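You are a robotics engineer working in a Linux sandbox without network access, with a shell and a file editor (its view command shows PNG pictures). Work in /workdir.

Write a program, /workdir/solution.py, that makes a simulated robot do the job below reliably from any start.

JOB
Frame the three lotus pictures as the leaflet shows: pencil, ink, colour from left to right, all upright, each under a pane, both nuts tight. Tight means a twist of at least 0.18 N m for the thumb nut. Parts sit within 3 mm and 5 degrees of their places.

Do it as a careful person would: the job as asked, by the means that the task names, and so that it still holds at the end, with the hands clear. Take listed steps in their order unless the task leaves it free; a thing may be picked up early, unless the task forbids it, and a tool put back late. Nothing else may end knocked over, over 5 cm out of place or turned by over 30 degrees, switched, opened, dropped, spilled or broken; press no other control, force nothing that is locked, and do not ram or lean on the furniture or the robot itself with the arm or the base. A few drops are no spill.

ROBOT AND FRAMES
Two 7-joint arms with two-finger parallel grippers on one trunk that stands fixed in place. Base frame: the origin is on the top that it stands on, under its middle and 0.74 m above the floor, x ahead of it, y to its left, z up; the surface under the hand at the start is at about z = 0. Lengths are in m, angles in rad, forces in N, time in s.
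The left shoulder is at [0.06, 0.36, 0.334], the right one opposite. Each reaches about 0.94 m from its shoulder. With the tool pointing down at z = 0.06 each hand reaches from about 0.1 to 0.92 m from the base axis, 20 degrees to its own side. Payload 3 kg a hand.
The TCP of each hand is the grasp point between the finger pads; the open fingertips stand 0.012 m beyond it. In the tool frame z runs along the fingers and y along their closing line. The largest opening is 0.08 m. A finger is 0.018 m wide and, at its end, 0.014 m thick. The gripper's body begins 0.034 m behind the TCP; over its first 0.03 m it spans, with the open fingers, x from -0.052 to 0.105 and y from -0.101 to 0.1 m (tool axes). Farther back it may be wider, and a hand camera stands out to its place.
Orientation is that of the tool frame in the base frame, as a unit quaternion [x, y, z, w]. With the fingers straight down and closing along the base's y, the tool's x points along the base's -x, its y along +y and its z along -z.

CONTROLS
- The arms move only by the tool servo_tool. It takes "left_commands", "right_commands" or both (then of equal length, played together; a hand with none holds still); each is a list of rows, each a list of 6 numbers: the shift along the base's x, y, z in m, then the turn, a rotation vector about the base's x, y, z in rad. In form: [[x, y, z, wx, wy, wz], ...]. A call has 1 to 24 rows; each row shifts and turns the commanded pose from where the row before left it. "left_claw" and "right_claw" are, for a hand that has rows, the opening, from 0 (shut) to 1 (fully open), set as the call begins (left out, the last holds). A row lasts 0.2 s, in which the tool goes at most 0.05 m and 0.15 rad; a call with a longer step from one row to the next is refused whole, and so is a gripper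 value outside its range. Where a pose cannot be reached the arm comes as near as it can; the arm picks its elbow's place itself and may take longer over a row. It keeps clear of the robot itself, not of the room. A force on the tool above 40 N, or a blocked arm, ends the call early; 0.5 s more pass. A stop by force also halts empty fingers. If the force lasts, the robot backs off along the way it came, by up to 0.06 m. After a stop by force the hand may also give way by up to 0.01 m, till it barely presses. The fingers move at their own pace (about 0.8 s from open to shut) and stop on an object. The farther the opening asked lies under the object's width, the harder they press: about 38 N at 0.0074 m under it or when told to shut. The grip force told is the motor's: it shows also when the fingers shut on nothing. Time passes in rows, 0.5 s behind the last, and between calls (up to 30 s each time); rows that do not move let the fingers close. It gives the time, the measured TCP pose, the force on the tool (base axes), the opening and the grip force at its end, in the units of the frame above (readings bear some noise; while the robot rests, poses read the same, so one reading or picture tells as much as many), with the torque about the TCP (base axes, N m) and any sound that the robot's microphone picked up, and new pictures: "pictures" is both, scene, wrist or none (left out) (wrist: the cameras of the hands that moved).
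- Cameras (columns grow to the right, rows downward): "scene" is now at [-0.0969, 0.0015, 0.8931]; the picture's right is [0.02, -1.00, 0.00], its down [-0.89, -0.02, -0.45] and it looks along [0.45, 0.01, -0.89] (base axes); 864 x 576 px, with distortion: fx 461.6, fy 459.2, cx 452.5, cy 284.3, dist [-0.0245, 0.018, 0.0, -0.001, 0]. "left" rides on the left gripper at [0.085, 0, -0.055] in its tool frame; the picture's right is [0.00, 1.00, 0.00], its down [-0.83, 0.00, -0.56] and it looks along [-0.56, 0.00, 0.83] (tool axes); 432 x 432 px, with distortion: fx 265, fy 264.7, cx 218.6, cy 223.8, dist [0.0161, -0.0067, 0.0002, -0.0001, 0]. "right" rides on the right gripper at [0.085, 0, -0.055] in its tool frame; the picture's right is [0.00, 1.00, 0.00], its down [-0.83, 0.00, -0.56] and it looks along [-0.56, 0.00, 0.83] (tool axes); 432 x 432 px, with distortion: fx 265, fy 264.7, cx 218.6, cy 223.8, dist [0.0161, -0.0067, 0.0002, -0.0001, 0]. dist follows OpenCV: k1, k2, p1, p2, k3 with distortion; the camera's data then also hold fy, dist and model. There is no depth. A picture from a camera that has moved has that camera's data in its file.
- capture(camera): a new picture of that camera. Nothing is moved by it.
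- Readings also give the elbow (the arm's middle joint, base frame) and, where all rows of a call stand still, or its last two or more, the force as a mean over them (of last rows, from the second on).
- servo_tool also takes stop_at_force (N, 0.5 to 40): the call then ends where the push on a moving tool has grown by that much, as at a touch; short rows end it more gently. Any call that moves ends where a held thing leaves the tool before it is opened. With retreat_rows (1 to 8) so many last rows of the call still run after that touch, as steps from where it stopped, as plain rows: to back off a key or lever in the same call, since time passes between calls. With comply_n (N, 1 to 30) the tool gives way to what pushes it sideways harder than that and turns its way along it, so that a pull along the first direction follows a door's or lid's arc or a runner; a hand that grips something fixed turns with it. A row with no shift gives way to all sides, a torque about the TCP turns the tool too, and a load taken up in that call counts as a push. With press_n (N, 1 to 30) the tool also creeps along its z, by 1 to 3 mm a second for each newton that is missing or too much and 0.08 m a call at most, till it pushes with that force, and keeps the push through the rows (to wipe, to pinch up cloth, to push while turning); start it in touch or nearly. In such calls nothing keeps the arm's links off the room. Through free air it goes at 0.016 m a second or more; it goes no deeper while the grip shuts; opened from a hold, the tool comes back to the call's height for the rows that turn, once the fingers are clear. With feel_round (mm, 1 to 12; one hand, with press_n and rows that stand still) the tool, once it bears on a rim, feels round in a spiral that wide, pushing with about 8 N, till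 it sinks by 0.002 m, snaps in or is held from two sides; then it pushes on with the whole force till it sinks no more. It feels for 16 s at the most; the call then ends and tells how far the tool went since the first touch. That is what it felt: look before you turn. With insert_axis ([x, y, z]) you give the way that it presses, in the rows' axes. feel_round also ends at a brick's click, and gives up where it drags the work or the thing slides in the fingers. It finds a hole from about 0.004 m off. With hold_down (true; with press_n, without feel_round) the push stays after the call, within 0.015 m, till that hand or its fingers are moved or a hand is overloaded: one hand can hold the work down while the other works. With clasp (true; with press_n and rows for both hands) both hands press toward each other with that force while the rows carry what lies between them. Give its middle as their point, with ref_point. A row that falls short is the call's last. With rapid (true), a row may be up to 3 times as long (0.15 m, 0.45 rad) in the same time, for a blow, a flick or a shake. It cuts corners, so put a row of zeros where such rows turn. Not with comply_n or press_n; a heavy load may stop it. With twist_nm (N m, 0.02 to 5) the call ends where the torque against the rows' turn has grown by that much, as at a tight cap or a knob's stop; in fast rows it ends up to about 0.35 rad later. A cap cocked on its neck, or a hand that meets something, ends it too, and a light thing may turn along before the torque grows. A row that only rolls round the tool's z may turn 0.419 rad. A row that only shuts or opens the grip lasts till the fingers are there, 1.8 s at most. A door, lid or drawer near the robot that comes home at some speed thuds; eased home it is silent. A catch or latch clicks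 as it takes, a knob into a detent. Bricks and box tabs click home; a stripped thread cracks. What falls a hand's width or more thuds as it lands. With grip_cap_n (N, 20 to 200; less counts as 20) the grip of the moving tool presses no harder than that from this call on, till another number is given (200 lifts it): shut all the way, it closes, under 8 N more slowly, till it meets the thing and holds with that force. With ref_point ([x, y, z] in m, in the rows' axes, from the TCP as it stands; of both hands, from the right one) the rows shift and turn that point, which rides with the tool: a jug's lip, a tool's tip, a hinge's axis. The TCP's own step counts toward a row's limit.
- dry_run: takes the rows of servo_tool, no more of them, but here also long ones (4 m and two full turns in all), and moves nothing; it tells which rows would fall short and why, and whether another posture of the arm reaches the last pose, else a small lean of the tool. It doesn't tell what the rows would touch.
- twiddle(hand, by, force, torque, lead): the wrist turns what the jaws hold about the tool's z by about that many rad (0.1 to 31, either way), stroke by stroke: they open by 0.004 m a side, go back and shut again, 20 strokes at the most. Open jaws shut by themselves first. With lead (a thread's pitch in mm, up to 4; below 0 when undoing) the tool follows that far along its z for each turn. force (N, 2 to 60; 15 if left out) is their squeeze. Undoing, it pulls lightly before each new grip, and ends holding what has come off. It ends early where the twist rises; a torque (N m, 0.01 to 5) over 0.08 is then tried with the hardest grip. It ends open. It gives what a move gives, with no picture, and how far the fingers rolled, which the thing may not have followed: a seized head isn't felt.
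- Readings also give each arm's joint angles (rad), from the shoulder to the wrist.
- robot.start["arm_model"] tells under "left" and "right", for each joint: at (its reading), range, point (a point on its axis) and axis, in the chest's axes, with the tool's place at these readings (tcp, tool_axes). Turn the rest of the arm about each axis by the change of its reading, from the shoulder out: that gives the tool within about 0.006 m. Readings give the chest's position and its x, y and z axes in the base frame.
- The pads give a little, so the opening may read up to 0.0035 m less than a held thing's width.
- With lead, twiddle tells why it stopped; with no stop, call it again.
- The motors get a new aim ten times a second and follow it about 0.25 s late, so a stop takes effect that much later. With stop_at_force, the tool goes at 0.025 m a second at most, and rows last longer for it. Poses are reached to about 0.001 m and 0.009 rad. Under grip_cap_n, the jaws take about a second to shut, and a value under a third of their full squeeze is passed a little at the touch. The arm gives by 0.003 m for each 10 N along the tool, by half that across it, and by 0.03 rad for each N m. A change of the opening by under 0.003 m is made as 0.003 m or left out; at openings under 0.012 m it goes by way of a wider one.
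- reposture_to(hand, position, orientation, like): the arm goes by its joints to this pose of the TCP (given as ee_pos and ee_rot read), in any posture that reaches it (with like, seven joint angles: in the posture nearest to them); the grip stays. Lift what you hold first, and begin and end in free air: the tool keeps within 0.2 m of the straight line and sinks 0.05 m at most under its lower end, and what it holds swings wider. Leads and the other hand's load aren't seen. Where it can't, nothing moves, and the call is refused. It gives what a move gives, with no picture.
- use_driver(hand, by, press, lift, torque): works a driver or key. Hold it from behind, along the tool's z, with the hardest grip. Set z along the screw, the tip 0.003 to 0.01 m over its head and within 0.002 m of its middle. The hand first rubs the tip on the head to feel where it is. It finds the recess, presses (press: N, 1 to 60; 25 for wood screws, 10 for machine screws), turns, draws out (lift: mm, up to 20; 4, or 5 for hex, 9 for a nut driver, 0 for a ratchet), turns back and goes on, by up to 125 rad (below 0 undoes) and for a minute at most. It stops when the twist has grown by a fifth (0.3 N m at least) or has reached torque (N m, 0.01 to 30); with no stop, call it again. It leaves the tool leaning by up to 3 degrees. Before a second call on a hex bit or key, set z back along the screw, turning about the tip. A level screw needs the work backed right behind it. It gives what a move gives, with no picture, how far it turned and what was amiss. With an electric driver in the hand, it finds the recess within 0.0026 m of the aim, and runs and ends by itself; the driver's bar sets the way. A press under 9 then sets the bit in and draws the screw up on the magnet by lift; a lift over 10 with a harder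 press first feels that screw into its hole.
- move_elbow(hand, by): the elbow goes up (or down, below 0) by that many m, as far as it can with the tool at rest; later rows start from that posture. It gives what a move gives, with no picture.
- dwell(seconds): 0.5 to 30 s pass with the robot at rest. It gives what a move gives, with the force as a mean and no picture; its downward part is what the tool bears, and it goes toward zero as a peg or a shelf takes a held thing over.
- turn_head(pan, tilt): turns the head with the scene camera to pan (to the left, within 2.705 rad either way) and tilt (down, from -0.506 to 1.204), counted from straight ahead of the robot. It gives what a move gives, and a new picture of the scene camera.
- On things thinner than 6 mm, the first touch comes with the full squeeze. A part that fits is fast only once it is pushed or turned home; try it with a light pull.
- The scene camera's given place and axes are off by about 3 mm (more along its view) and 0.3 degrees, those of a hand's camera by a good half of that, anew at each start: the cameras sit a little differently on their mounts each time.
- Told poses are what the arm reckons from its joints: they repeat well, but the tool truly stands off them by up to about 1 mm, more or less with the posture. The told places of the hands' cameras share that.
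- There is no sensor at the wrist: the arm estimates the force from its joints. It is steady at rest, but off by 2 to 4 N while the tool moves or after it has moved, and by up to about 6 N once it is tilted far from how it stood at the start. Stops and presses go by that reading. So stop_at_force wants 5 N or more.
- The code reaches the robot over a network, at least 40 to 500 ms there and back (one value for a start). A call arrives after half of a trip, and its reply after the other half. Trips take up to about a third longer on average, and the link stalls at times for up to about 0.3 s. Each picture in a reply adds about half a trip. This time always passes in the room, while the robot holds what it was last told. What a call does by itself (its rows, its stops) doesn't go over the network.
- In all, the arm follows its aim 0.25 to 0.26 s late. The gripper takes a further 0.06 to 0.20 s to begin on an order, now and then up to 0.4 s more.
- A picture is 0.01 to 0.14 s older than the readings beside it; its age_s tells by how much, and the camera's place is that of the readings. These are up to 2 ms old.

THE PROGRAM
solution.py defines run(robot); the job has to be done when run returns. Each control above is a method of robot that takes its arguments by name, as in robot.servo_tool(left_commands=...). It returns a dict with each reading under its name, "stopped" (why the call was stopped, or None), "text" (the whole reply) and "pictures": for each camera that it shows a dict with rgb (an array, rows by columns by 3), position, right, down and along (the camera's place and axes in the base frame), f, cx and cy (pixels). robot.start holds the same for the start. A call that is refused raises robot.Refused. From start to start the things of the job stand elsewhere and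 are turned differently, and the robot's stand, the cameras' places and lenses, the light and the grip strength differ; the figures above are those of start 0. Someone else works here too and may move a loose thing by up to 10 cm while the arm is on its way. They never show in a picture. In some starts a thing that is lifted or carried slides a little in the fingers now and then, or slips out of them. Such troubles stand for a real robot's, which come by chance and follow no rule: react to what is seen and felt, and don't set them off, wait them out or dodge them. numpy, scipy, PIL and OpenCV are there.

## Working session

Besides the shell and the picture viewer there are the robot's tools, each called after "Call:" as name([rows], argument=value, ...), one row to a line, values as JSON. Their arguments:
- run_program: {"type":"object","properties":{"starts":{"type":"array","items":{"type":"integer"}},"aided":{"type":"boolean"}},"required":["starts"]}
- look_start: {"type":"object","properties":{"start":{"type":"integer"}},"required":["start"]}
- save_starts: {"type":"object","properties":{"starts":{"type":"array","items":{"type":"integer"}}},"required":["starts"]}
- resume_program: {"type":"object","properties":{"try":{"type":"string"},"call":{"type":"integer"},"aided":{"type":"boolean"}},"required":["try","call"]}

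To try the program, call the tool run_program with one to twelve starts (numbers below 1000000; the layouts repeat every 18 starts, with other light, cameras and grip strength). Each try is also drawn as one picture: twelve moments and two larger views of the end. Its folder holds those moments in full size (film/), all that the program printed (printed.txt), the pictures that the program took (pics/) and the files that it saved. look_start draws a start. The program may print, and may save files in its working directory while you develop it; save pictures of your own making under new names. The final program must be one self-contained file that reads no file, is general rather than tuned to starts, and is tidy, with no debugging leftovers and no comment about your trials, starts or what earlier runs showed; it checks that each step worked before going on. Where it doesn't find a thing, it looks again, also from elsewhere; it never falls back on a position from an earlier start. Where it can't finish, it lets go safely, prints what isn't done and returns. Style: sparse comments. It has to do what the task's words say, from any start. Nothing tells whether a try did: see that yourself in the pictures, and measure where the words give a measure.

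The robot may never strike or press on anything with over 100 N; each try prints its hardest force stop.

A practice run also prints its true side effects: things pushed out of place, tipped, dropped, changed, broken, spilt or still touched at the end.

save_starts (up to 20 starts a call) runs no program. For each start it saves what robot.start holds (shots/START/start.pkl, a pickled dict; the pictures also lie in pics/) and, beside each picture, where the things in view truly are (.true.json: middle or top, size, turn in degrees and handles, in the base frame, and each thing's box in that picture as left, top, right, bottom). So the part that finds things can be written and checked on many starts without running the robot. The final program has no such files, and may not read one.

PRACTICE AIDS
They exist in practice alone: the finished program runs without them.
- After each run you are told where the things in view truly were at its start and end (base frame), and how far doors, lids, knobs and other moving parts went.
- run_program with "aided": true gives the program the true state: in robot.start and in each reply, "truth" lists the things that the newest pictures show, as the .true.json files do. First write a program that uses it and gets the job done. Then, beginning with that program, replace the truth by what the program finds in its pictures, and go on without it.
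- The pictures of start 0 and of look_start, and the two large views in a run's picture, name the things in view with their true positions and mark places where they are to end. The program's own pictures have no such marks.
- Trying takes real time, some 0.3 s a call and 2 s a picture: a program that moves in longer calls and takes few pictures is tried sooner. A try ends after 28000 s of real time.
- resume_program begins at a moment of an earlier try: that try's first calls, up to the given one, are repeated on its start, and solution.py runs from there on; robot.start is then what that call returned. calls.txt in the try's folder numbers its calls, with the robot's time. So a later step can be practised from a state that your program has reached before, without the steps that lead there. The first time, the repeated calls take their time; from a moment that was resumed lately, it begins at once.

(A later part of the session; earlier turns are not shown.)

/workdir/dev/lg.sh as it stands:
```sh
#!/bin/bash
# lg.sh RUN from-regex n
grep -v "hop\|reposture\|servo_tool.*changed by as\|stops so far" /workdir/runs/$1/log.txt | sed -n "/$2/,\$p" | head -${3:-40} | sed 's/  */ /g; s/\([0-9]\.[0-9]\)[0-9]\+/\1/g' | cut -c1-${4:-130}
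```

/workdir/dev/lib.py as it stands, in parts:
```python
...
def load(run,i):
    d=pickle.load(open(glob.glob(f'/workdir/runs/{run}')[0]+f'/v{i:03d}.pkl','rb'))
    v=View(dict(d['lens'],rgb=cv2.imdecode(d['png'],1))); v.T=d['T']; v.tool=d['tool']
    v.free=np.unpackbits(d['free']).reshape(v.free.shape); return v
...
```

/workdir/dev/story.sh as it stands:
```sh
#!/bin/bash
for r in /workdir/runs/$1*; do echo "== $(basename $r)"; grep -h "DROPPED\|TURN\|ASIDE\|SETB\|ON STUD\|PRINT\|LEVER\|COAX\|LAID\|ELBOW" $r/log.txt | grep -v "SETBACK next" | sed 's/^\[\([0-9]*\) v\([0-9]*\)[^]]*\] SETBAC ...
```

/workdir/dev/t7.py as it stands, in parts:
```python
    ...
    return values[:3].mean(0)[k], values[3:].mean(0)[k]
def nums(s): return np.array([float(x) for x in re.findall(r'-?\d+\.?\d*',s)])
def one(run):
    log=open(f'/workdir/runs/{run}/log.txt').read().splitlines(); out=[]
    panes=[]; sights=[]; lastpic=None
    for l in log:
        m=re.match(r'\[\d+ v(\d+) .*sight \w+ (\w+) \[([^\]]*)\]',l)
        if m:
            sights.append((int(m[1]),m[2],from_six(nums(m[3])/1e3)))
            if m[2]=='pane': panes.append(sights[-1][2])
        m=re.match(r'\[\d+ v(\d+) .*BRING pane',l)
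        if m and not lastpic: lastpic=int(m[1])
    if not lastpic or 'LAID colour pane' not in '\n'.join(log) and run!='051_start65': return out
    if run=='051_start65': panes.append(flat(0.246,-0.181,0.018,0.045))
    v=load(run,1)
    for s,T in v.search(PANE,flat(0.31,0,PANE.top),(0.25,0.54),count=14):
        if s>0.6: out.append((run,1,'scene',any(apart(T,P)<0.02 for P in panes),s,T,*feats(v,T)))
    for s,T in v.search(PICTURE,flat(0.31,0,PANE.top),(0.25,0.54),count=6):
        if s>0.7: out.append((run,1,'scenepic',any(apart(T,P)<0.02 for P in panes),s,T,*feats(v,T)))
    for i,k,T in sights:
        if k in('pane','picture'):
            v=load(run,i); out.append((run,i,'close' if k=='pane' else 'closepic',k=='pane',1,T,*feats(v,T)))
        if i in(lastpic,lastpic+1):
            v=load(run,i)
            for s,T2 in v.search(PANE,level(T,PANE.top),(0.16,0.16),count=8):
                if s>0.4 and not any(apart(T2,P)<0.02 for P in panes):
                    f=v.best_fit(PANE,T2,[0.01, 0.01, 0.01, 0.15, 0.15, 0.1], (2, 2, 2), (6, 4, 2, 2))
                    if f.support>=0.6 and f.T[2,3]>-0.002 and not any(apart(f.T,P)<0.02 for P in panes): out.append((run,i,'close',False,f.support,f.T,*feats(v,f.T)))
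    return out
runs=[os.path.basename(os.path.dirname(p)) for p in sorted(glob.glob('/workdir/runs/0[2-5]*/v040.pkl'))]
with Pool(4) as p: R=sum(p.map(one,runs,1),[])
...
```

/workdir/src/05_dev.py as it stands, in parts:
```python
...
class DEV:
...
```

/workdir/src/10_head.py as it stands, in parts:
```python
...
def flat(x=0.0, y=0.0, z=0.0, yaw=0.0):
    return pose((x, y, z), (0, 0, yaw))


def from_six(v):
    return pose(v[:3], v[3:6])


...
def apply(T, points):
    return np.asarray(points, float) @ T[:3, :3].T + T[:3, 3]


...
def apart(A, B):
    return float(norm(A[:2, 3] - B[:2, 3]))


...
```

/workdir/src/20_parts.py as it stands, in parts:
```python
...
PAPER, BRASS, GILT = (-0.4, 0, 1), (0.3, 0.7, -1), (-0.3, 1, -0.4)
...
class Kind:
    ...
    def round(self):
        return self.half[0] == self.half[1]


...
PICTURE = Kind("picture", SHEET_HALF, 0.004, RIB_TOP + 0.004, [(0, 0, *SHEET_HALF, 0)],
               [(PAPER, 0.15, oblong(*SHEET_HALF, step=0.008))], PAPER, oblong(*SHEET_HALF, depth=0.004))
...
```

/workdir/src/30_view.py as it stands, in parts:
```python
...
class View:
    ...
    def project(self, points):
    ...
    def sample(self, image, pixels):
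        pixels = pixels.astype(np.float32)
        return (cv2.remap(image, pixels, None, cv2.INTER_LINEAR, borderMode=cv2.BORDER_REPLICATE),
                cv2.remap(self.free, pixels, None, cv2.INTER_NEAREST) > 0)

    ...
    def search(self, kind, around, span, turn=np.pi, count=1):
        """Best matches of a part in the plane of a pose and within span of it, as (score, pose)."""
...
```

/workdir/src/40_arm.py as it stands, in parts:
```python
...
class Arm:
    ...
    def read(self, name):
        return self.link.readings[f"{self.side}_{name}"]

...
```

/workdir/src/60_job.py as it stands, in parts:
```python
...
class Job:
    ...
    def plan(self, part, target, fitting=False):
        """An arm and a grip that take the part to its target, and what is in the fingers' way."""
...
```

Call:
run_program(starts=[58,59,63,65,70,71,72,73,74,75,76,77])

```text
start 58: the program ran to its end; ended at 1103 s after 539 calls; force stops 0; side effects: none; picture: runs/052_start58/film.png
truly, at the start (base frame, m): frame back middle [0.207, 0.066, 0.029], turned 118.0 degrees; pencil picture middle [0.382, 0.287, 0.017], turned -90.0 degrees; acrylic pane middle [0.38, -0.143, 0.017], turned -90.0 degrees; ink picture middle [0.253, 0.393, 0.017], turned -90.0 degrees; acrylic pane middle [0.249, -0.247, 0.017], turned -90.0 degrees; colour picture middle [0.252, 0.288, 0.017], turned -90.0 degrees; acrylic pane middle [0.25, -0.142, 0.017], turned -90.0 degrees; frame front middle [0.416, 0.072, 0.02], turned -90.0 degrees; thumb nut middle [0.36, 0.425, 0.015], turned 107.0 degrees; thumb nut middle [0.404, -0.202, 0.015], turned 153.0 degrees; framing leaflet middle [0.623, 0.098, 0.133], turned -90.0 degrees; framing board middle [0.336,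 0.072, 0.008], turned -90.0 degrees
truly, at the end (base frame, m): frame back middle [0.252, 0.07, 0.029], turned 89.0 degrees; pencil picture middle [0.254, 0.15, 0.022], turned -91.0 degrees; acrylic pane middle [0.254, 0.149, 0.026], turned -91.0 degrees; ink picture middle [0.253, 0.07, 0.022], turned -91.0 degrees; acrylic pane middle [0.25, -0.01, 0.026], turned -91.0 degrees; colour picture middle [0.25, -0.01, 0.022], turned -91.0 degrees; acrylic pane middle [0.252, 0.07, 0.026], turned -91.0 degrees; frame front middle [0.252, 0.07, 0.032], turned -91.0 degrees; thumb nut middle [0.255, 0.202, 0.044], turned 97.0 degrees; thumb nut middle [0.249, -0.062, 0.044], turned 140.0 degrees; framing leaflet middle [0.623, 0.098, 0.133], turned -90.0 degrees
['The pictures are framed.']

start 59: the program ran to its end; ended at 685 s after 429 calls; force stops 0; side effects: none; picture: runs/052_start59/film.png
truly, at the start (base frame, m): frame back middle [0.187, 0.049, 0.029], turned -72.0 degrees; pencil picture middle [0.392, 0.245, 0.017], turned -92.0 degrees; acrylic pane middle [0.378, -0.185, 0.017], turned -92.0 degrees; ink picture middle [0.265, 0.354, 0.017], turned -92.0 degrees; acrylic pane middle [0.244, -0.286, 0.017], turned -92.0 degrees; colour picture middle [0.262, 0.249, 0.017], turned -92.0 degrees; acrylic pane middle [0.248, -0.181, 0.017], turned -92.0 degrees; frame front middle [0.42, 0.029, 0.02], turned -92.0 degrees; thumb nut middle [0.323, 0.426, 0.015], turned 93.0 degrees; thumb nut middle [0.392, -0.252, 0.015], turned -30.0 degrees; framing leaflet middle [0.625, 0.03, 0.133], turned -90.0 degrees; framing board middle [0.34, 0.031, 0.008], turned -92.0 degrees
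truly, at the end (base frame, m): frame back middle [0.19, 0.043, 0.029], turned -72.0 degrees; pencil picture middle [0.184, 0.129, 0.029], turned -119.0 degrees; acrylic pane middle [0.378, -0.185, 0.017], turned -92.0 degrees; ink picture middle [0.265, 0.354, 0.017], turned -92.0 degrees; acrylic pane middle [0.244, -0.286, 0.017], turned -92.0 degrees; colour picture middle [0.262, 0.249, 0.017], turned -92.0 degrees; acrylic pane middle [0.248, -0.181, 0.017], turned -92.0 degrees; frame front middle [0.42, 0.029, 0.02], turned -92.0 degrees; thumb nut middle [0.323, 0.426, 0.015], turned 93.0 degrees; thumb nut middle [0.392, -0.252, 0.015], turned -30.0 degrees
['Not done: pencil picture, ink picture, colour picture, pane on the pencil picture, pane on the ink picture, pane on the colour picture, frame front, left thumb nut, right thumb nut']

start 63: the program ran to its end; ended at 1344 s after 651 calls; force stops 0; side effects: none; picture: runs/052_start63/film.png
truly, at the start (base frame, m): frame back middle [0.181, -0.095, 0.029], turned -82.0 degrees; pencil picture middle [0.366, 0.136, 0.017], turned -87.0 degrees; acrylic pane middle [0.389, -0.294, 0.017], turned -87.0 degrees; ink picture middle [0.23, 0.234, 0.017], turned -87.0 degrees; acrylic pane middle [0.264, -0.405, 0.017], turned -87.0 degrees; colour picture middle [0.236, 0.129, 0.017], turned -87.0 degrees; acrylic pane middle [0.259, -0.301, 0.017], turned -87.0 degrees; frame front middle [0.412, -0.077, 0.02], turned -87.0 degrees; thumb nut middle [0.309, 0.343, 0.007], turned -60.0 degrees; thumb nut middle [0.343, -0.46, 0.015], turned 65.0 degrees; framing leaflet middle [0.633, -0.048, 0.133], turned -90.0 degrees; framing board middle [0.332, -0.081, 0.008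], turned -87.0 degrees
truly, at the end (base frame, m): frame back middle [0.271, -0.068, 0.029], turned -78.0 degrees; pencil picture middle [0.255, 0.01, 0.022], turned -77.0 degrees; acrylic pane middle [0.255, 0.009, 0.026], turned -78.0 degrees; ink picture middle [0.272, -0.069, 0.022], turned -78.0 degrees; acrylic pane middle [0.288, -0.147, 0.025], turned -79.0 degrees; colour picture middle [0.289, -0.147, 0.022], turned -78.0 degrees; acrylic pane middle [0.271, -0.068, 0.026], turned -78.0 degrees; frame front middle [0.272, -0.069, 0.032], turned -78.0 degrees; thumb nut middle [0.244, 0.061, 0.044], turned -74.0 degrees; thumb nut middle [0.299, -0.198, 0.044], turned 46.0 degrees
['The pictures are framed.']

start 65: the program ran to its end; ended at 1283 s after 501 calls; force stops 0; side effects: none; picture: runs/052_start65/film.png
truly, at the start (base frame, m): frame back middle [0.236, 0.033, 0.029], turned -87.0 degrees; pencil picture middle [0.357, 0.254, 0.017], turned -87.0 degrees; acrylic pane middle [0.376, -0.176, 0.017], turned -87.0 degrees; ink picture middle [0.222, 0.353, 0.017], turned -87.0 degrees; acrylic pane middle [0.25, -0.286, 0.017], turned -87.0 degrees; colour picture middle [0.227, 0.248, 0.017], turned -87.0 degrees; acrylic pane middle [0.246, -0.181, 0.017], turned -87.0 degrees; frame front middle [0.401, 0.041, 0.02], turned -87.0 degrees; thumb nut middle [0.376, 0.406, 0.015], turned 28.0 degrees; thumb nut middle [0.356, -0.262, 0.015], turned -88.0 degrees; framing leaflet middle [0.629, -0.018, 0.133], turned -92.0 degrees; framing board middle [0.321, 0.037, 0.008], turned -87.0 degrees
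truly, at the end (base frame, m): frame back middle [0.237, 0.033, 0.029], turned -88.0 degrees; pencil picture middle [0.236, 0.114, 0.022], turned -88.0 degrees; acrylic pane middle [0.235, 0.114, 0.026], turned -88.0 degrees; ink picture middle [0.238, 0.034, 0.022], turned -88.0 degrees; acrylic pane middle [0.239, -0.046, 0.026], turned -88.0 degrees; colour picture middle [0.24, -0.046, 0.022], turned -88.0 degrees; acrylic pane middle [0.238, 0.034, 0.026], turned -88.0 degrees; frame front middle [0.238, 0.033, 0.032], turned -88.0 degrees; thumb nut middle [0.234, 0.165, 0.044], turned 14.0 degrees; thumb nut middle [0.241, -0.099, 0.044], turned -116.0 degrees
['The pictures are framed.']

start 70: the program ran to its end; ended at 1128 s after 475 calls; force stops 0; side effects: none; picture: runs/052_start70/film.png
truly, at the start (base frame, m): frame back middle [0.235, 0.037, 0.029], turned -90.0 degrees; pencil picture middle [0.366, 0.251, 0.017], turned -90.0 degrees; acrylic pane middle [0.363, -0.179, 0.017], turned -90.0 degrees; ink picture middle [0.237, 0.357, 0.017], turned -90.0 degrees; acrylic pane middle [0.232, -0.283, 0.017], turned -90.0 degrees; colour picture middle [0.236, 0.252, 0.017], turned -90.0 degrees; acrylic pane middle [0.233, -0.178, 0.017], turned -90.0 degrees; frame front middle [0.4, 0.035, 0.02], turned -90.0 degrees; thumb nut middle [0.333, 0.422, 0.015], turned -63.0 degrees; thumb nut middle [0.32, -0.296, 0.015], turned -153.0 degrees; framing leaflet middle [0.608, 0.05, 0.133], turned -91.0 degrees; framing board middle [0.32, 0.036, 0.008], turned -90.0 degrees
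truly, at the end (base frame, m): frame back middle [0.232, 0.03, 0.029], turned -89.0 degrees; pencil picture middle [0.23, 0.111, 0.022], turned -89.0 degrees; acrylic pane middle [0.23, 0.11, 0.026], turned -89.0 degrees; ink picture middle [0.232, 0.031, 0.022], turned -89.0 degrees; acrylic pane middle [0.233, -0.049, 0.026], turned -89.0 degrees; colour picture middle [0.233, -0.049, 0.022], turned -89.0 degrees; acrylic pane middle [0.232, 0.03, 0.026], turned -89.0 degrees; frame front middle [0.231, 0.03, 0.032], turned -89.0 degrees; thumb nut middle [0.23, 0.162, 0.044], turned -79.0 degrees; thumb nut middle [0.234, -0.102, 0.044], turned -176.0 degrees
['The pictures are framed.']

start 71: the program ran to its end; ended at 1025 s after 472 calls; force stops 0; side effects: none; picture: runs/052_start71/film.png
truly, at the start (base frame, m): frame back middle [0.245, 0.026, 0.029], turned -91.0 degrees; pencil picture middle [0.377, 0.24, 0.017], turned -91.0 degrees; acrylic pane middle [0.373, -0.19, 0.017], turned -91.0 degrees; ink picture middle [0.248, 0.346, 0.017], turned -91.0 degrees; acrylic pane middle [0.242, -0.294, 0.017], turned -91.0 degrees; colour picture middle [0.247, 0.241, 0.017], turned -91.0 degrees; acrylic pane middle [0.243, -0.189, 0.017], turned -91.0 degrees; frame front middle [0.41, 0.025, 0.02], turned -91.0 degrees; thumb nut middle [0.316, 0.411, 0.015], turned -121.0 degrees; thumb nut middle [0.332, -0.281, 0.015], turned -134.0 degrees; framing leaflet middle [0.63, 0.049, 0.133], turned -89.0 degrees; framing board middle [0.33, 0.026, 0.008], turned -91.0 degrees
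truly, at the end (base frame, m): frame back middle [0.246, 0.023, 0.029], turned -91.0 degrees; pencil picture middle [0.248, 0.104, 0.022], turned -91.0 degrees; acrylic pane middle [0.248, 0.103, 0.026], turned -91.0 degrees; ink picture middle [0.246, 0.024, 0.022], turned -92.0 degrees; acrylic pane middle [0.244, -0.056, 0.026], turned -91.0 degrees; colour picture middle [0.244, -0.056, 0.022], turned -91.0 degrees; acrylic pane middle [0.245, 0.024, 0.026], turned -92.0 degrees; frame front middle [0.246, 0.023, 0.032], turned -91.0 degrees; thumb nut middle [0.249, 0.155, 0.044], turned -129.0 degrees; thumb nut middle [0.242, -0.109, 0.044], turned -159.0 degrees
['The pictures are framed.']

start 72: the program ran to its end; ended at 1055 s after 494 calls; force stops 0; side effects: none; picture: runs/052_start72/film.png
truly, at the start (base frame, m): frame back middle [0.27, 0.03, 0.029], turned -90.0 degrees; pencil picture middle [0.4, 0.245, 0.017], turned -90.0 degrees; acrylic pane middle [0.4, -0.184, 0.017], turned -91.0 degrees; ink picture middle [0.27, 0.35, 0.017], turned -90.0 degrees; acrylic pane middle [0.27, -0.29, 0.017], turned -90.0 degrees; colour picture middle [0.27, 0.245, 0.017], turned -90.0 degrees; acrylic pane middle [0.27, -0.185, 0.017], turned -90.0 degrees; frame front middle [0.434, -0.087, 0.022], turned -97.0 degrees; thumb nut middle [0.373, 0.429, 0.015], turned 157.0 degrees; thumb nut middle [0.321, -0.359, 0.015], turned 127.0 degrees; framing leaflet middle [0.625, 0.03, 0.133], turned -90.0 degrees; framing board middle [0.355, 0.03, 0.008], turned -90.0 degrees
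truly, at the end (base frame, m): frame back middle [0.272, 0.027, 0.029], turned -90.0 degrees; pencil picture middle [0.273, 0.107, 0.022], turned -90.0 degrees; acrylic pane middle [0.272, 0.106, 0.026], turned -91.0 degrees; ink picture middle [0.272, 0.027, 0.022], turned -90.0 degrees; acrylic pane middle [0.272, -0.053, 0.026], turned -91.0 degrees; colour picture middle [0.272, -0.053, 0.022], turned -91.0 degrees; acrylic pane middle [0.271, 0.026, 0.026], turned -90.0 degrees; frame front middle [0.272, 0.027, 0.032], turned -90.0 degrees; thumb nut middle [0.273, 0.159, 0.044], turned 164.0 degrees; thumb nut middle [0.271, -0.105, 0.044], turned 114.0 degrees
['The pictures are framed.']

start 73: the program ran to its end; ended at 1082 s after 471 calls; force stops 0; side effects: none; picture: runs/052_start73/film.png
truly, at the start (base frame, m): frame back middle [0.27, 0.03, 0.029], turned -90.0 degrees; pencil picture middle [0.4, 0.245, 0.017], turned -90.0 degrees; acrylic pane middle [0.4, -0.185, 0.017], turned -90.0 degrees; ink picture middle [0.27, 0.35, 0.017], turned -90.0 degrees; acrylic pane middle [0.27, -0.29, 0.017], turned -90.0 degrees; colour picture middle [0.27, 0.245, 0.017], turned -90.0 degrees; acrylic pane middle [0.27, -0.185, 0.017], turned -90.0 degrees; frame front middle [0.432, 0.059, 0.02], turned 85.0 degrees; thumb nut middle [0.352, 0.381, 0.015], turned -78.0 degrees; thumb nut middle [0.437, -0.251, 0.015], turned -25.0 degrees; framing leaflet middle [0.625, 0.03, 0.133], turned -90.0 degrees; framing board middle [0.355, 0.03, 0.008], turned -90.0 degrees
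truly, at the end (base frame, m): frame back middle [0.27, 0.025, 0.029], turned -90.0 degrees; pencil picture middle [0.271, 0.106, 0.022], turned -90.0 degrees; acrylic pane middle [0.271, 0.105, 0.026], turned -90.0 degrees; ink picture middle [0.271, 0.026, 0.022], turned -90.0 degrees; acrylic pane middle [0.27, -0.055, 0.026], turned -91.0 degrees; colour picture middle [0.27, -0.054, 0.022], turned -90.0 degrees; acrylic pane middle [0.27, 0.025, 0.026], turned -90.0 degrees; frame front middle [0.27, 0.025, 0.032], turned 90.0 degrees; thumb nut middle [0.271, 0.157, 0.044], turned -92.0 degrees; thumb nut middle [0.27, -0.107, 0.044], turned -41.0 degrees
['The pictures are framed.']

start 74: the program ran to its end; ended at 1037 s after 464 calls; force stops 0; side effects: none; picture: runs/052_start74/film.png
truly, at the start (base frame, m): frame back middle [0.258, 0.035, 0.029], turned -91.0 degrees; pencil picture middle [0.392, 0.247, 0.017], turned -91.0 degrees; acrylic pane middle [0.384, -0.183, 0.017], turned -91.0 degrees; ink picture middle [0.264, 0.355, 0.017], turned -91.0 degrees; acrylic pane middle [0.252, -0.285, 0.017], turned -91.0 degrees; colour picture middle [0.262, 0.25, 0.017], turned -91.0 degrees; acrylic pane middle [0.254, -0.18, 0.017], turned -91.0 degrees; frame front middle [0.423, 0.031, 0.02], turned -91.0 degrees; thumb nut middle [0.348, 0.38, 0.015], turned 79.0 degrees; thumb nut middle [0.37, -0.327, 0.015], turned 20.0 degrees; framing leaflet middle [0.623, -0.037, 0.133], turned -90.0 degrees; framing board middle [0.343, 0.033, 0.008], turned -91.0 degrees
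truly, at the end (base frame, m): frame back middle [0.258, 0.031, 0.029], turned -92.0 degrees; pencil picture middle [0.261, 0.111, 0.022], turned -92.0 degrees; acrylic pane middle [0.262, 0.111, 0.026], turned -92.0 degrees; ink picture middle [0.258, 0.031, 0.022], turned -92.0 degrees; acrylic pane middle [0.254, -0.049, 0.026], turned -93.0 degrees; colour picture middle [0.255, -0.049, 0.022], turned -92.0 degrees; acrylic pane middle [0.258, 0.031, 0.026], turned -92.0 degrees; frame front middle [0.258, 0.03, 0.032], turned -92.0 degrees; thumb nut middle [0.263, 0.163, 0.044], turned -39.0 degrees; thumb nut middle [0.252, -0.101, 0.044], turned 6.0 degrees
['The pictures are framed.']

start 75: the program ran to its end; ended at 1212 s after 512 calls; force stops 0; side effects: none; picture: runs/052_start75/film.png
truly, at the start (base frame, m): frame back middle [0.228, 0.048, 0.029], turned 100.0 degrees; pencil picture middle [0.385, 0.245, 0.017], turned -93.0 degrees; acrylic pane middle [0.363, -0.184, 0.017], turned -93.0 degrees; ink picture middle [0.261, 0.357, 0.017], turned -93.0 degrees; acrylic pane middle [0.228, -0.282, 0.017], turned -93.0 degrees; colour picture middle [0.256, 0.252, 0.017], turned -93.0 degrees; acrylic pane middle [0.233, -0.177, 0.017], turned -93.0 degrees; frame front middle [0.409, 0.029, 0.02], turned -93.0 degrees; thumb nut middle [0.411, 0.312, 0.015], turned 83.0 degrees; thumb nut middle [0.389, -0.245, 0.015], turned -9.0 degrees; framing leaflet middle [0.635, 0.018, 0.133], turned -90.0 degrees
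truly, at the end (base frame, m): frame back middle [0.247, 0.034, 0.029], turned 85.0 degrees; pencil picture middle [0.254, 0.114, 0.022], turned -95.0 degrees; acrylic pane middle [0.253, 0.114, 0.026], turned -94.0 degrees; ink picture middle [0.248, 0.035, 0.022], turned -95.0 degrees; acrylic pane middle [0.24, -0.045, 0.026], turned -95.0 degrees; colour picture middle [0.24, -0.045, 0.022], turned -95.0 degrees; acrylic pane middle [0.247, 0.034, 0.026], turned -95.0 degrees; frame front middle [0.247, 0.034, 0.032], turned -95.0 degrees; thumb nut middle [0.258, 0.165, 0.044], turned 67.0 degrees; thumb nut middle [0.236, -0.098, 0.044], turned -29.0 degrees
['The pictures are framed.']

start 76: the program ran to its end; ended at 1169 s after 492 calls; force stops 0; side effects: none; picture: runs/052_start76/film.png
truly, at the start (base frame, m): frame back middle [0.207, 0.066, 0.029], turned 118.0 degrees; pencil picture middle [0.382, 0.287, 0.017], turned -90.0 degrees; acrylic pane middle [0.38, -0.143, 0.017], turned -90.0 degrees; ink picture middle [0.253, 0.393, 0.017], turned -90.0 degrees; acrylic pane middle [0.249, -0.247, 0.017], turned -90.0 degrees; colour picture middle [0.252, 0.288, 0.017], turned -90.0 degrees; acrylic pane middle [0.25, -0.142, 0.017], turned -90.0 degrees; frame front middle [0.416, 0.072, 0.02], turned -90.0 degrees; thumb nut middle [0.36, 0.425, 0.015], turned 107.0 degrees; thumb nut middle [0.404, -0.202, 0.015], turned 153.0 degrees; framing leaflet middle [0.623, 0.098, 0.133], turned -90.0 degrees; framing board middle [0.336, 0.072, 0.008], turned -90.0 degrees
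truly, at the end (base frame, m): frame back middle [0.25, 0.068, 0.029], turned 88.0 degrees; pencil picture middle [0.252, 0.149, 0.022], turned -92.0 degrees; acrylic pane middle [0.253, 0.148, 0.026], turned -92.0 degrees; ink picture middle [0.25, 0.069, 0.022], turned -92.0 degrees; acrylic pane middle [0.247, -0.011, 0.026], turned -92.0 degrees; colour picture middle [0.248, -0.011, 0.022], turned -92.0 degrees; acrylic pane middle [0.249, 0.068, 0.026], turned -92.0 degrees; frame front middle [0.25, 0.068, 0.032], turned -92.0 degrees; thumb nut middle [0.254, 0.2, 0.044], turned 98.0 degrees; thumb nut middle [0.246, -0.064, 0.044], turned 141.0 degrees; framing leaflet middle [0.623, 0.098, 0.133], turned -90.0 degrees
['The pictures are framed.']

start 77: the program ran to its end; ended at 1118 s after 497 calls; force stops 0; side effects: none; picture: runs/052_start77/film.png
truly, at the start (base frame, m): frame back middle [0.187, 0.049, 0.029], turned -72.0 degrees; pencil picture middle [0.392, 0.245, 0.017], turned -92.0 degrees; acrylic pane middle [0.378, -0.185, 0.017], turned -92.0 degrees; ink picture middle [0.265, 0.354, 0.017], turned -92.0 degrees; acrylic pane middle [0.244, -0.286, 0.017], turned -92.0 degrees; colour picture middle [0.262, 0.249, 0.017], turned -92.0 degrees; acrylic pane middle [0.248, -0.181, 0.017], turned -92.0 degrees; frame front middle [0.42, 0.029, 0.02], turned -92.0 degrees; thumb nut middle [0.323, 0.426, 0.015], turned 93.0 degrees; thumb nut middle [0.392, -0.252, 0.015], turned -30.0 degrees; framing leaflet middle [0.625, 0.03, 0.133], turned -90.0 degrees; framing board middle [0.34, 0.031, 0.008], turned -92.0 degrees
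truly, at the end (base frame, m): frame back middle [0.257, 0.031, 0.029], turned -93.0 degrees; pencil picture middle [0.261, 0.111, 0.022], turned -93.0 degrees; acrylic pane middle [0.261, 0.111, 0.026], turned -93.0 degrees; ink picture middle [0.257, 0.031, 0.022], turned -93.0 degrees; acrylic pane middle [0.254, -0.049, 0.026], turned -93.0 degrees; colour picture middle [0.254, -0.049, 0.022], turned -93.0 degrees; acrylic pane middle [0.258, 0.03, 0.026], turned -93.0 degrees; frame front middle [0.257, 0.031, 0.032], turned -93.0 degrees; thumb nut middle [0.263, 0.162, 0.044], turned 76.0 degrees; thumb nut middle [0.251, -0.101, 0.044], turned -41.0 degrees
['The pictures are framed.']
```

```bash
cd /workdir; dev/story.sh 052 500 | sed 's/LAID [a-z]* picture/P/g; s/LAID [a-z]* pane/G/g; s/\(ELBOW \)\+/E /g' | tr '\n' ' ' | sed 's/== /\n/g'; echo; dev/lg.sh 052_start59 scene 16 150;  for k in picture pane front nut; do echo -n "$k: "; grep -h "seated $k" runs/052*/log.txt | sed 's/.*seated [a-z]* \[//' | awk '{print $3}' | sort -n | awk '{a[NR]=$1} END{print NR, a[1], a[int(NR*.05)+1], a[int(NR*.25)], a[int(NR*.5)], a[int(NR*.75)], a[int(NR*.95)], a[NR]}'; done
```

```text
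052_start58 ASIDE back P P P G G G ASIDE nut <361v51 nut is not where it was> ASIDE nut slip@452   
052_start59 E ASIDE picture slip@138 <150v26 picture is not where it was> <176v30 grip missed the picture> <205v34 right hand did not arrive (out of reach)> <254v41 right hand did not arrive (out of reach)> <309v48 right hand did not arrive (out of reach)> <364v56 right hand did not arrive (out of reach)> <420v64 right hand did not arrive (out of reach)>   
052_start63 ASIDE back P P P G G G ASIDE nut <373v54 front does not lie flat> <392v57 front does not lie flat> <411v60 front does not lie flat> <421v62 nut is not where it was> <447v67 front does not lie flat> <465v70 front does not lie flat> <483v73 front does not lie flat> <493v75 nut is not where it was> <519v80 front does not lie flat> <529v82 nut is not where it was> ASIDE nut   
052_start65 P slip@96 COAX left P P G G G ASIDE nut   
052_start70 P P P G G G ASIDE nut ASIDE nut   
052_start71 P slip@93 P P G G G ASIDE nut ASIDE nut   
052_start72 ASIDE front P P P G G G ASIDE nut ASIDE nut   
052_start73 ASIDE front P P P G G G ASIDE nut   
052_start74 P P slip@123 P G G G ASIDE nut slip@322 TURN rim slip@400   
052_start75 ASIDE back slip@76 P slip@131 P P G G G ASIDE nut   
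052_start76 ASIDE back P P P G G G ASIDE nut   
052_start77 ASIDE back P P P G G G ASIDE nut ASIDE nut   
[9 v1 12s] scene board 0.3 (406 36 -1)
[9 v1 12s] scene back 0.8 (184 56 16)
[9 v1 12s] scene front 0.6 (412 36 -2)
[9 v1 12s] found ink 0.9 (264 360 -1)
[9 v1 12s] found pencil 0.9 (389 250 -1)
[9 v1 12s] found colour 0.9 (260 254 -1)
[9 v1 12s] found ink 0.7 (208 -28 17)
[9 v1 12s] found nut 0.8 (388 -243 -1)
[9 v1 12s] found nut 0.8 (322 430 -1)
[9 v1 12s] found pane 0.8 (244 -173 -1)
[9 v1 12s] found pane 0.8 (239 -277 -1)
[9 v1 12s] found pane 0.8 (371 -179 -1)
[9 v1 12s] align 6 -69.3 -0.0 -12.1
[13 v2 19s] sight right back [186.4 48.1 24.0 -3.7 -0.9 313.5] moved [ 2.4 -7.8 -2.9 -3.5 -1.5 18.1] 0.9
[17 v3 24s] sight right back [187.8 48.5 23.6 -0.9 -2.4 313.6] moved [ 1.4 0.4 -0.4 3.0 -0.9 0.0] 1.0
[19 v4 27s] sight right back [186.8 50.9 23.6 5.8 -7.6 309.8] moved [-1.0 2.4 0. 7.4 -4.0 -3.7] 0.9
picture: 37 0.21 0.45 0.57 0.72 0.94 1.2 1.44
pane: 33 0.46 0.54 0.8 0.98 1.2 1.51 1.74
front: 11 0.79 0.79 1.05 1.33 1.66 1.92 2.04
nut: 22 -0.82 0.2 0.8 1.01 1.2 6.17 6.8
```

```bash
cd /workdir && dev/lg.sh 052_start63 "seated front" 400 165 | grep "front\|twiddle\|seated\|off nut\|STARTED\|TIGHT\|SETB" | grep -v "scene\|^\[[^]]*\] *\[" | sed 's/moved.*\] / /' | head -70
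```

```text
[313 v44 475s] seated front [-0.1 0.2 1.0 -1.3 -1.5 -0.3]
[319 v45 482s] sight left front [247.0 -83.5 37.7 0.7 -0.3 51.5]  1.0
[319 v45 482s] off front 0.4 [0.7 0.7 0.9 0.9]
[356 v51 542s] seated nut [ 0.0 -0.8 -0.8 1.8 3.5 -1.4]
[362 v52 550s] off nut 0.4 [1.2 1.2 1.2 1.2]
[367 v53 592s] twiddle left [241.1 49.3 57.3] F [1.7, -0.8, -0.1] [0.1 0.2 0.0] w 0.0 
[373 v54 602s] sight left front [271.6 -78.2 39.7 -1.4 24.7 232.0]  1.0
[373 v54 602s] SETBACK the front does not lie flat
[381 v55 609s] off nut 1.0 [-3.1 -3.1 -3.1 -3.1]
[386 v56 651s] twiddle left [241.5 51.1 55.4] F [2.3, -1.2, -2.6] [0.1 0.3 0.0] w 0.0 
[392 v57 662s] sight left front [271.8 -76.7 39.7 -1.4 24.7 230.2]  1.0
[392 v57 662s] SETBACK the front does not lie flat
[400 v58 669s] off nut 1.1 [-4.1 -4.1 -4.1 -4.1]
[405 v59 711s] twiddle left [242.5 53.4 51. ] F [-0.6, -1.0, -1.7] [ 0.0 -0.0 0.0] w 0.0 
[411 v60 722s] sight left front [272.7 -75.7 39.6 -6.7 10.7 221.7]  1.0
[411 v60 722s] SETBACK the front does not lie flat
[419 v61 729s] off nut 0.7 [-7.8 -7.8 -7.8 -7.8]
[421 v62 731s] SETBACK the nut is not where it was
[433 v64 747s] sight left front [272.7 -75.6 39.5 -6.5 9.8 221.9]  1.0
[437 v65 751s] off nut 1.1 [-5.5 -5.5 -5.5 -5.5]
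[442 v66 793s] twiddle left [244.1 54.1 51.4] F [1.8, -1.3, -2.4] [0.1 0.1 0.2] w 0.0 the twist at the wrist rose to the torque asked for
[447 v67 802s] sight left front [272.7 -75.2 39.8 -11.2 -4.2 219.4]  1.0
[447 v67 802s] SETBACK the front does not lie flat
[455 v68 809s] off nut 0.5 [-6.6 -6.6 -6.6 -6.6]
[460 v69 831s] twiddle left [243.9 54.3 51. ] F [3.5, -2.3, -0.2] [0.4 0.2 0.1] w 0.0 the twist at the wrist rose to the torque asked for
[465 v70 837s] sight left front [272.5 -74.6 39.6 -11.3 -4.4 220.0]  1.0
[465 v70 837s] SETBACK the front does not lie flat
[473 v71 844s] off nut 0.4 [-7.0 -7.0 -7.0 -7.0]
[478 v72 866s] twiddle left [243.9 54.4 50.9] F [1.1, -1.0, 0.0] [0.2 0.0 0.2] w 0.0 the twist at the wrist rose to the torque asked for
[483 v73 872s] sight left front [272.5 -74.8 39.6 -11.0 -4.2 219.9]  1.0
[483 v73 872s] SETBACK the front does not lie flat
[491 v74 879s] off nut 0.4 [-7.1 -7.1 -7.1 -7.1]
[493 v75 882s] SETBACK the nut is not where it was
[505 v77 897s] sight left front [272.5 -74.8 39.7 -10.9 -4.7 220.1]  1.0
[509 v78 901s] off nut 0.5 [-6.8 -6.8 -6.8 -6.8]
[514 v79 924s] twiddle left [243.8 54.6 51.3] F [4.7, -1.7, -2.6] [0.3 0.4 0.1] w 0.0 the twist at the wrist rose to the torque asked for
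[519 v80 930s] sight left front [272.4 -74.8 39.6 -11.3 -4.8 219.7 ]  1.0
[519 v80 930s] SETBACK the front does not lie flat
[527 v81 937s] off nut 0.4 [-7.0 -7.0 -7.0 -7.0]
[529 v82 939s] SETBACK the nut is not where it was
[541 v84 954s] sight left front [272.4 -74.4 39.6 -11.6 -4.6 219.4]  1.0
[545 v85 958s] off nut 0.5 [-6.9 -6.9 -6.9 -6.9]
[550 v86 985s] twiddle left [244. 54.9 51.3] F [3.3, 0.0, -1.5] [0.1 0.3 0.2 ] w 0.0 the twist at the wrist rose to the torque asked for
[555 v87 991s] sight left front [272.5 -74.0 37.6 0.7 -0.2 218.9]  1.0
[555 v87 991s] STARTED 0.1
[599 v93 1063s] seated nut [ 0.2 0.0 6.6 -0.7 -2.2 1.9]
[606 v94 1073s] off nut 0.9 [0.4 0.4 0.4 0.4]
[611 v95 1147s] twiddle left [ 299.2 -201.2 56.7] F [3.2, -0.2, -1.5] [0.0 0.2 0.2] w 0.0 
[613 v95 1214s] twiddle left [ 300.1 -197.5 52.9] F [2.9, -2.1, -1.4] [0.2 0.1 0.0] w 0.0 
[615 v95 1250s] twiddle left [ 299.4 -198. 52.4] F [2.9, 1.1, -0.2] [-0.0 0.2 -0.0] w 0.0 the twist at the wrist rose to the torque asked for
[620 v96 1258s] sight left front [271.9 -69.1 37.6 0.8 -0.2 217.6]  1.0
[627 v97 1266s] off nut 0.6 [-0.3 -0.3 -0.3 -0.3]
[627 v97 1266s] TIGHT -0.1
[634 v98 1276s] off nut 0.8 [-6.3 -6.3 -6.3 -6.3]
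[639 v99 1328s] twiddle left [243.6 60.7 51. ] F [5.4, 0.1, -2.4] [0.0 0.4 0.1 ] w 0.0 the twist at the wrist rose to the torque asked for
[644 v100 1336s] sight left front [271.7 -68.7 37.6 0.8 -0.2 215.1]  1.0
[648 v101 1340s] off nut 0.8 [-0.2 -0.2 -0.2 -0.2]
[648 v101 1340s] TIGHT 0.1
```

```bash
cd /workdir/dev && cat > t9.py <<'EOF'
from lib import *
import re,os
from multiprocessing import Pool
DEV.log=lambda *a:0
cv2.setNumThreads(1)
def feats(v,T):
    steps = np.array([-0.006, -0.0045, -0.003, 0.003, 0.0045, 0.006])[:, None, None]
    points = apply(T, PICTURE.edges[:, :3] + steps * PICTURE.edges[:, 6:9])
    values, free = v.sample(v.log, v.project(points)); k=free.all(0)
    c,seen=v.plan(T,0.035,0.023,0.002)
    return values[:3].mean(0)[k], values[3:].mean(0)[k], c[seen]
def nums(s): return np.array([float(x) for x in re.findall(r'-?\d+\.?\d*',s)])
def one(run):
    log=open(f'/workdir/runs/{run}/log.txt').read().splitlines(); out=[]; pics=[]
    for l in log:
        m=re.match(r'\[\d+ v(\d+) .*sight \w+ picture \[([^\]]*)\].* (\S+)$',l)
        if m and float(m[3])>0.9:
            T=from_six(nums(m[2])/1e3); pics.append(T)
            out.append((run,int(m[1]),'close',True,1,T,*feats(load(run,int(m[1])),T)))
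    if 'LAID colour pic' not in '\n'.join(log): return out
    v=load(run,1)
    for s,T in v.search(PICTURE,flat(0.31,0,PICTURE.top),(0.25,0.54),count=10):
        if s>0.55: out.append((run,1,'scene',any(apart(T,P)<0.02 and P[2,3]<0.021 for P in pics),s,T,*feats(v,T)))
    return out
runs=[os.path.basename(os.path.dirname(p)) for p in sorted(glob.glob('/workdir/runs/0[2-5]*/v040.pkl'))]
with Pool(2) as p: R=sum(p.map(one,runs,1),[])
pickle.dump(R,open('papers.pkl','wb')); print(len(runs),Counter((r[2],r[3]) for r in R))
for name,f in (('edge',lambda r:np.median((r[6]-r[7])@PAPER)),('area',lambda r:np.median(r[8]@PAPER)-np.median(r[7]@PAPER)),('score',lambda r:r[4])):
    for kind,lab in (('scene',True),('scene',False),('close',True)):
        x=sorted((f(r),r[0][1:].replace('start',''),r[1],round(r[4],2)) for r in R if (r[2],r[3])==(kind,lab) and len(r[6]))
        x=x[:14] if lab else x[::-1][:14]
        print(name,kind,lab,' '.join('%.2f'%a[0] for a in x), *[a[1:] for a in x[:4]])
print([(r[0][1:].replace('start',''),round(r[4],2),round(float(np.median(r[8]@PAPER)-np.median(r[7]@PAPER)),2),(r[5][:2,3]*1e3).astype(int).tolist()) for r in R if not r[3] and r[4]>0.66])
EOF
OMP_NUM_THREADS=1 python t9.py
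```

```text
91 Counter({('close', True): 1228, ('scene', False): 377, ('scene', True): 255})
edge scene True 0.13 0.17 0.19 0.23 0.52 0.52 0.53 0.54 0.55 0.55 0.55 0.56 0.56 0.56 ('40_27', 1, 0.57) ('40_4', 1, 0.56) ('41_40', 1, 0.75) ('40_31', 1, 0.56)
edge scene False 0.67 0.48 0.47 0.46 0.46 0.46 0.45 0.44 0.44 0.43 0.43 0.42 0.42 0.41 ('49_52', 1, 0.96) ('51_60', 1, 0.59) ('43_50', 1, 0.62) ('20_0', 1, 0.64)
edge close True 0.24 0.29 0.57 0.57 0.58 0.58 0.58 0.59 0.59 0.59 0.60 0.61 0.61 0.61 ('41_40', 38, 1) ('41_40', 39, 1) ('43_46', 53, 1) ('41_41', 24, 1)
area scene True 0.21 0.36 0.41 0.42 0.53 0.53 0.53 0.54 0.54 0.54 0.55 0.55 0.55 0.55 ('41_40', 1, 0.75) ('40_27', 1, 0.57) ('40_4', 1, 0.56) ('40_31', 1, 0.56)
area scene False 0.83 0.83 0.81 0.73 0.67 0.61 0.59 0.58 0.56 0.56 0.56 0.56 0.54 0.53 ('52_72', 1, 0.58) ('41_42', 1, 0.64) ('38_25', 1, 0.61) ('51_60', 1, 0.59)
area close True 0.23 0.27 0.57 0.57 0.58 0.58 0.58 0.58 0.58 0.58 0.58 0.59 0.59 0.59 ('41_40', 38, 1) ('41_40', 39, 1) ('40_4', 28, 1) ('41_41', 24, 1)
score scene True 0.56 0.56 0.57 0.63 0.64 0.65 0.65 0.69 0.70 0.70 0.71 0.71 0.72 0.73 ('40_4', 1, 0.56) ('40_31', 1, 0.56) ('40_27', 1, 0.57) ('41_40', 1, 0.63)
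score scene False 0.96 0.76 0.76 0.74 0.70 0.70 0.70 0.70 0.70 0.69 0.69 0.68 0.68 0.68 ('49_52', 1, 0.96) ('51_65', 1, 0.76) ('52_65', 1, 0.76) ('52_76', 1, 0.74)
score close True 1.00 1.00 1.00 1.00 1.00 1.00 1.00 1.00 1.00 1.00 1.00 1.00 1.00 1.00 ('20_0', 17, 1) ('20_0', 18, 1) ('20_0', 20, 1) ('20_0', 21, 1)
[('20_0', 0.68, 0.2, [276, -50]), ('21_0', 0.68, 0.2, [276, -50]), ('33_23', 0.66, 0.17, [225, -36]), ('33_35', 0.7, 0.16, [242, -182]), ('38_17', 0.67, 0.16, [238, -62]), ('38_20', 0.7, 0.17, [268, -52]), ('39_26', 0.69, 0.09, [186, -36]), ('39_26', 0.66, 0.09, [196, 44]), ('40_0', 0.68, 0.2, [276, -50]), ('41_37', 0.66, 0.15, [266, -184]), ('43_53', 0.7, 0.12, [256, -60]), ('43_53', 0.68, 0.13, [258, 112]), ('49_37', 0.66, 0.15, [266, -184]), ('49_52', 0.96, 0.61, [240, 252]), ('51_65', 0.76, 0.19, [242, -180]), ('51_65', 0.67, 0.15, [372, -176]), ('51_68', 0.69, 0.18, [252, -8]), ('52_65', 0.76, 0.19, [242, -180]), ('52_65', 0.67, 0.15, [372, -176]), ('52_72', 0.7, 0.13, [280, -50]), ('52_76', 0.74, 0.17, [246, -138]), ('52_76', 0.7, 0.16, [376, -140]), ('52_77', 0.67, 0.16, [225, -24])]
```

```bash
cd /workdir/dev && cat > t6.py <<'EOF'
from lib import *
exec(open('t9.py').read().split('def nums')[0])
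R=pickle.load(open('papers.pkl','rb'))
v=load('052_start59',1); T=flat(0.208,-0.028,0.019,np.radians(17.5)); R.append(('052_start59',1,'scene',False,0.72,T,*feats(v,T)))
for th in (0.3,0.35,0.4):
    f=lambda r:(((r[6]-r[7])@PAPER)>th).mean()
    for kind,lab in (('scene',True),('scene',False),('close',True)):
        x=sorted((f(r),r[0][1:].replace('start',''),r[1],round(r[4],2)) for r in R if (r[2],r[3])==(kind,lab) and len(r[6]) and r[4]>0.66)
        x=x[:10] if lab else x[::-1][:14]
        print(th,kind,lab,' '.join('%.2f'%a[0] for a in x), *[a[1:] for a in x[:4]])
EOF
python t6.py
```

```text
0.3 scene True 0.07 0.73 0.73 0.75 0.75 0.75 0.75 0.75 0.75 0.77 ('41_40', 1, 0.75) ('38_22', 1, 0.69) ('52_76', 1, 0.7) ('22_10', 1, 0.73)
0.3 scene False 1.00 0.41 0.41 0.41 0.41 0.39 0.39 0.39 0.39 0.36 0.34 0.34 0.30 0.27 ('49_52', 1, 0.96) ('52_77', 1, 0.67) ('40_0', 1, 0.68) ('21_0', 1, 0.68)
0.3 close True 0.00 0.41 0.77 0.78 0.80 0.80 0.80 0.80 0.81 0.82 ('41_40', 38, 1) ('41_40', 39, 1) ('49_52', 26, 1) ('40_0', 28, 1)
0.35 scene True 0.00 0.70 0.73 0.73 0.73 0.73 0.75 0.75 0.75 0.75 ('41_40', 1, 0.75) ('38_22', 1, 0.69) ('22_10', 1, 0.73) ('33_32', 1, 0.72)
0.35 scene False 1.00 0.41 0.39 0.39 0.39 0.39 0.39 0.39 0.36 0.32 0.30 0.27 0.25 0.25 ('49_52', 1, 0.96) ('52_77', 1, 0.67) ('52_59', 1, 0.72) ('51_68', 1, 0.69)
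0.35 close True 0.00 0.07 0.77 0.78 0.78 0.80 0.80 0.80 0.80 0.82 ('41_40', 38, 1) ('41_40', 39, 1) ('49_52', 26, 1) ('40_0', 28, 1)
0.4 scene True 0.00 0.70 0.73 0.73 0.73 0.73 0.73 0.73 0.75 0.75 ('41_40', 1, 0.75) ('38_22', 1, 0.69) ('22_10', 1, 0.73) ('33_32', 1, 0.72)
0.4 scene False 0.98 0.39 0.39 0.39 0.39 0.39 0.36 0.36 0.34 0.27 0.27 0.27 0.23 0.23 ('49_52', 1, 0.96) ('52_59', 1, 0.72) ('40_0', 1, 0.68) ('33_23', 1, 0.66)
0.4 close True 0.00 0.00 0.77 0.78 0.78 0.80 0.80 0.80 0.80 0.80 ('41_40', 38, 1) ('41_40', 39, 1) ('49_52', 26, 1) ('40_0', 28, 1)
```

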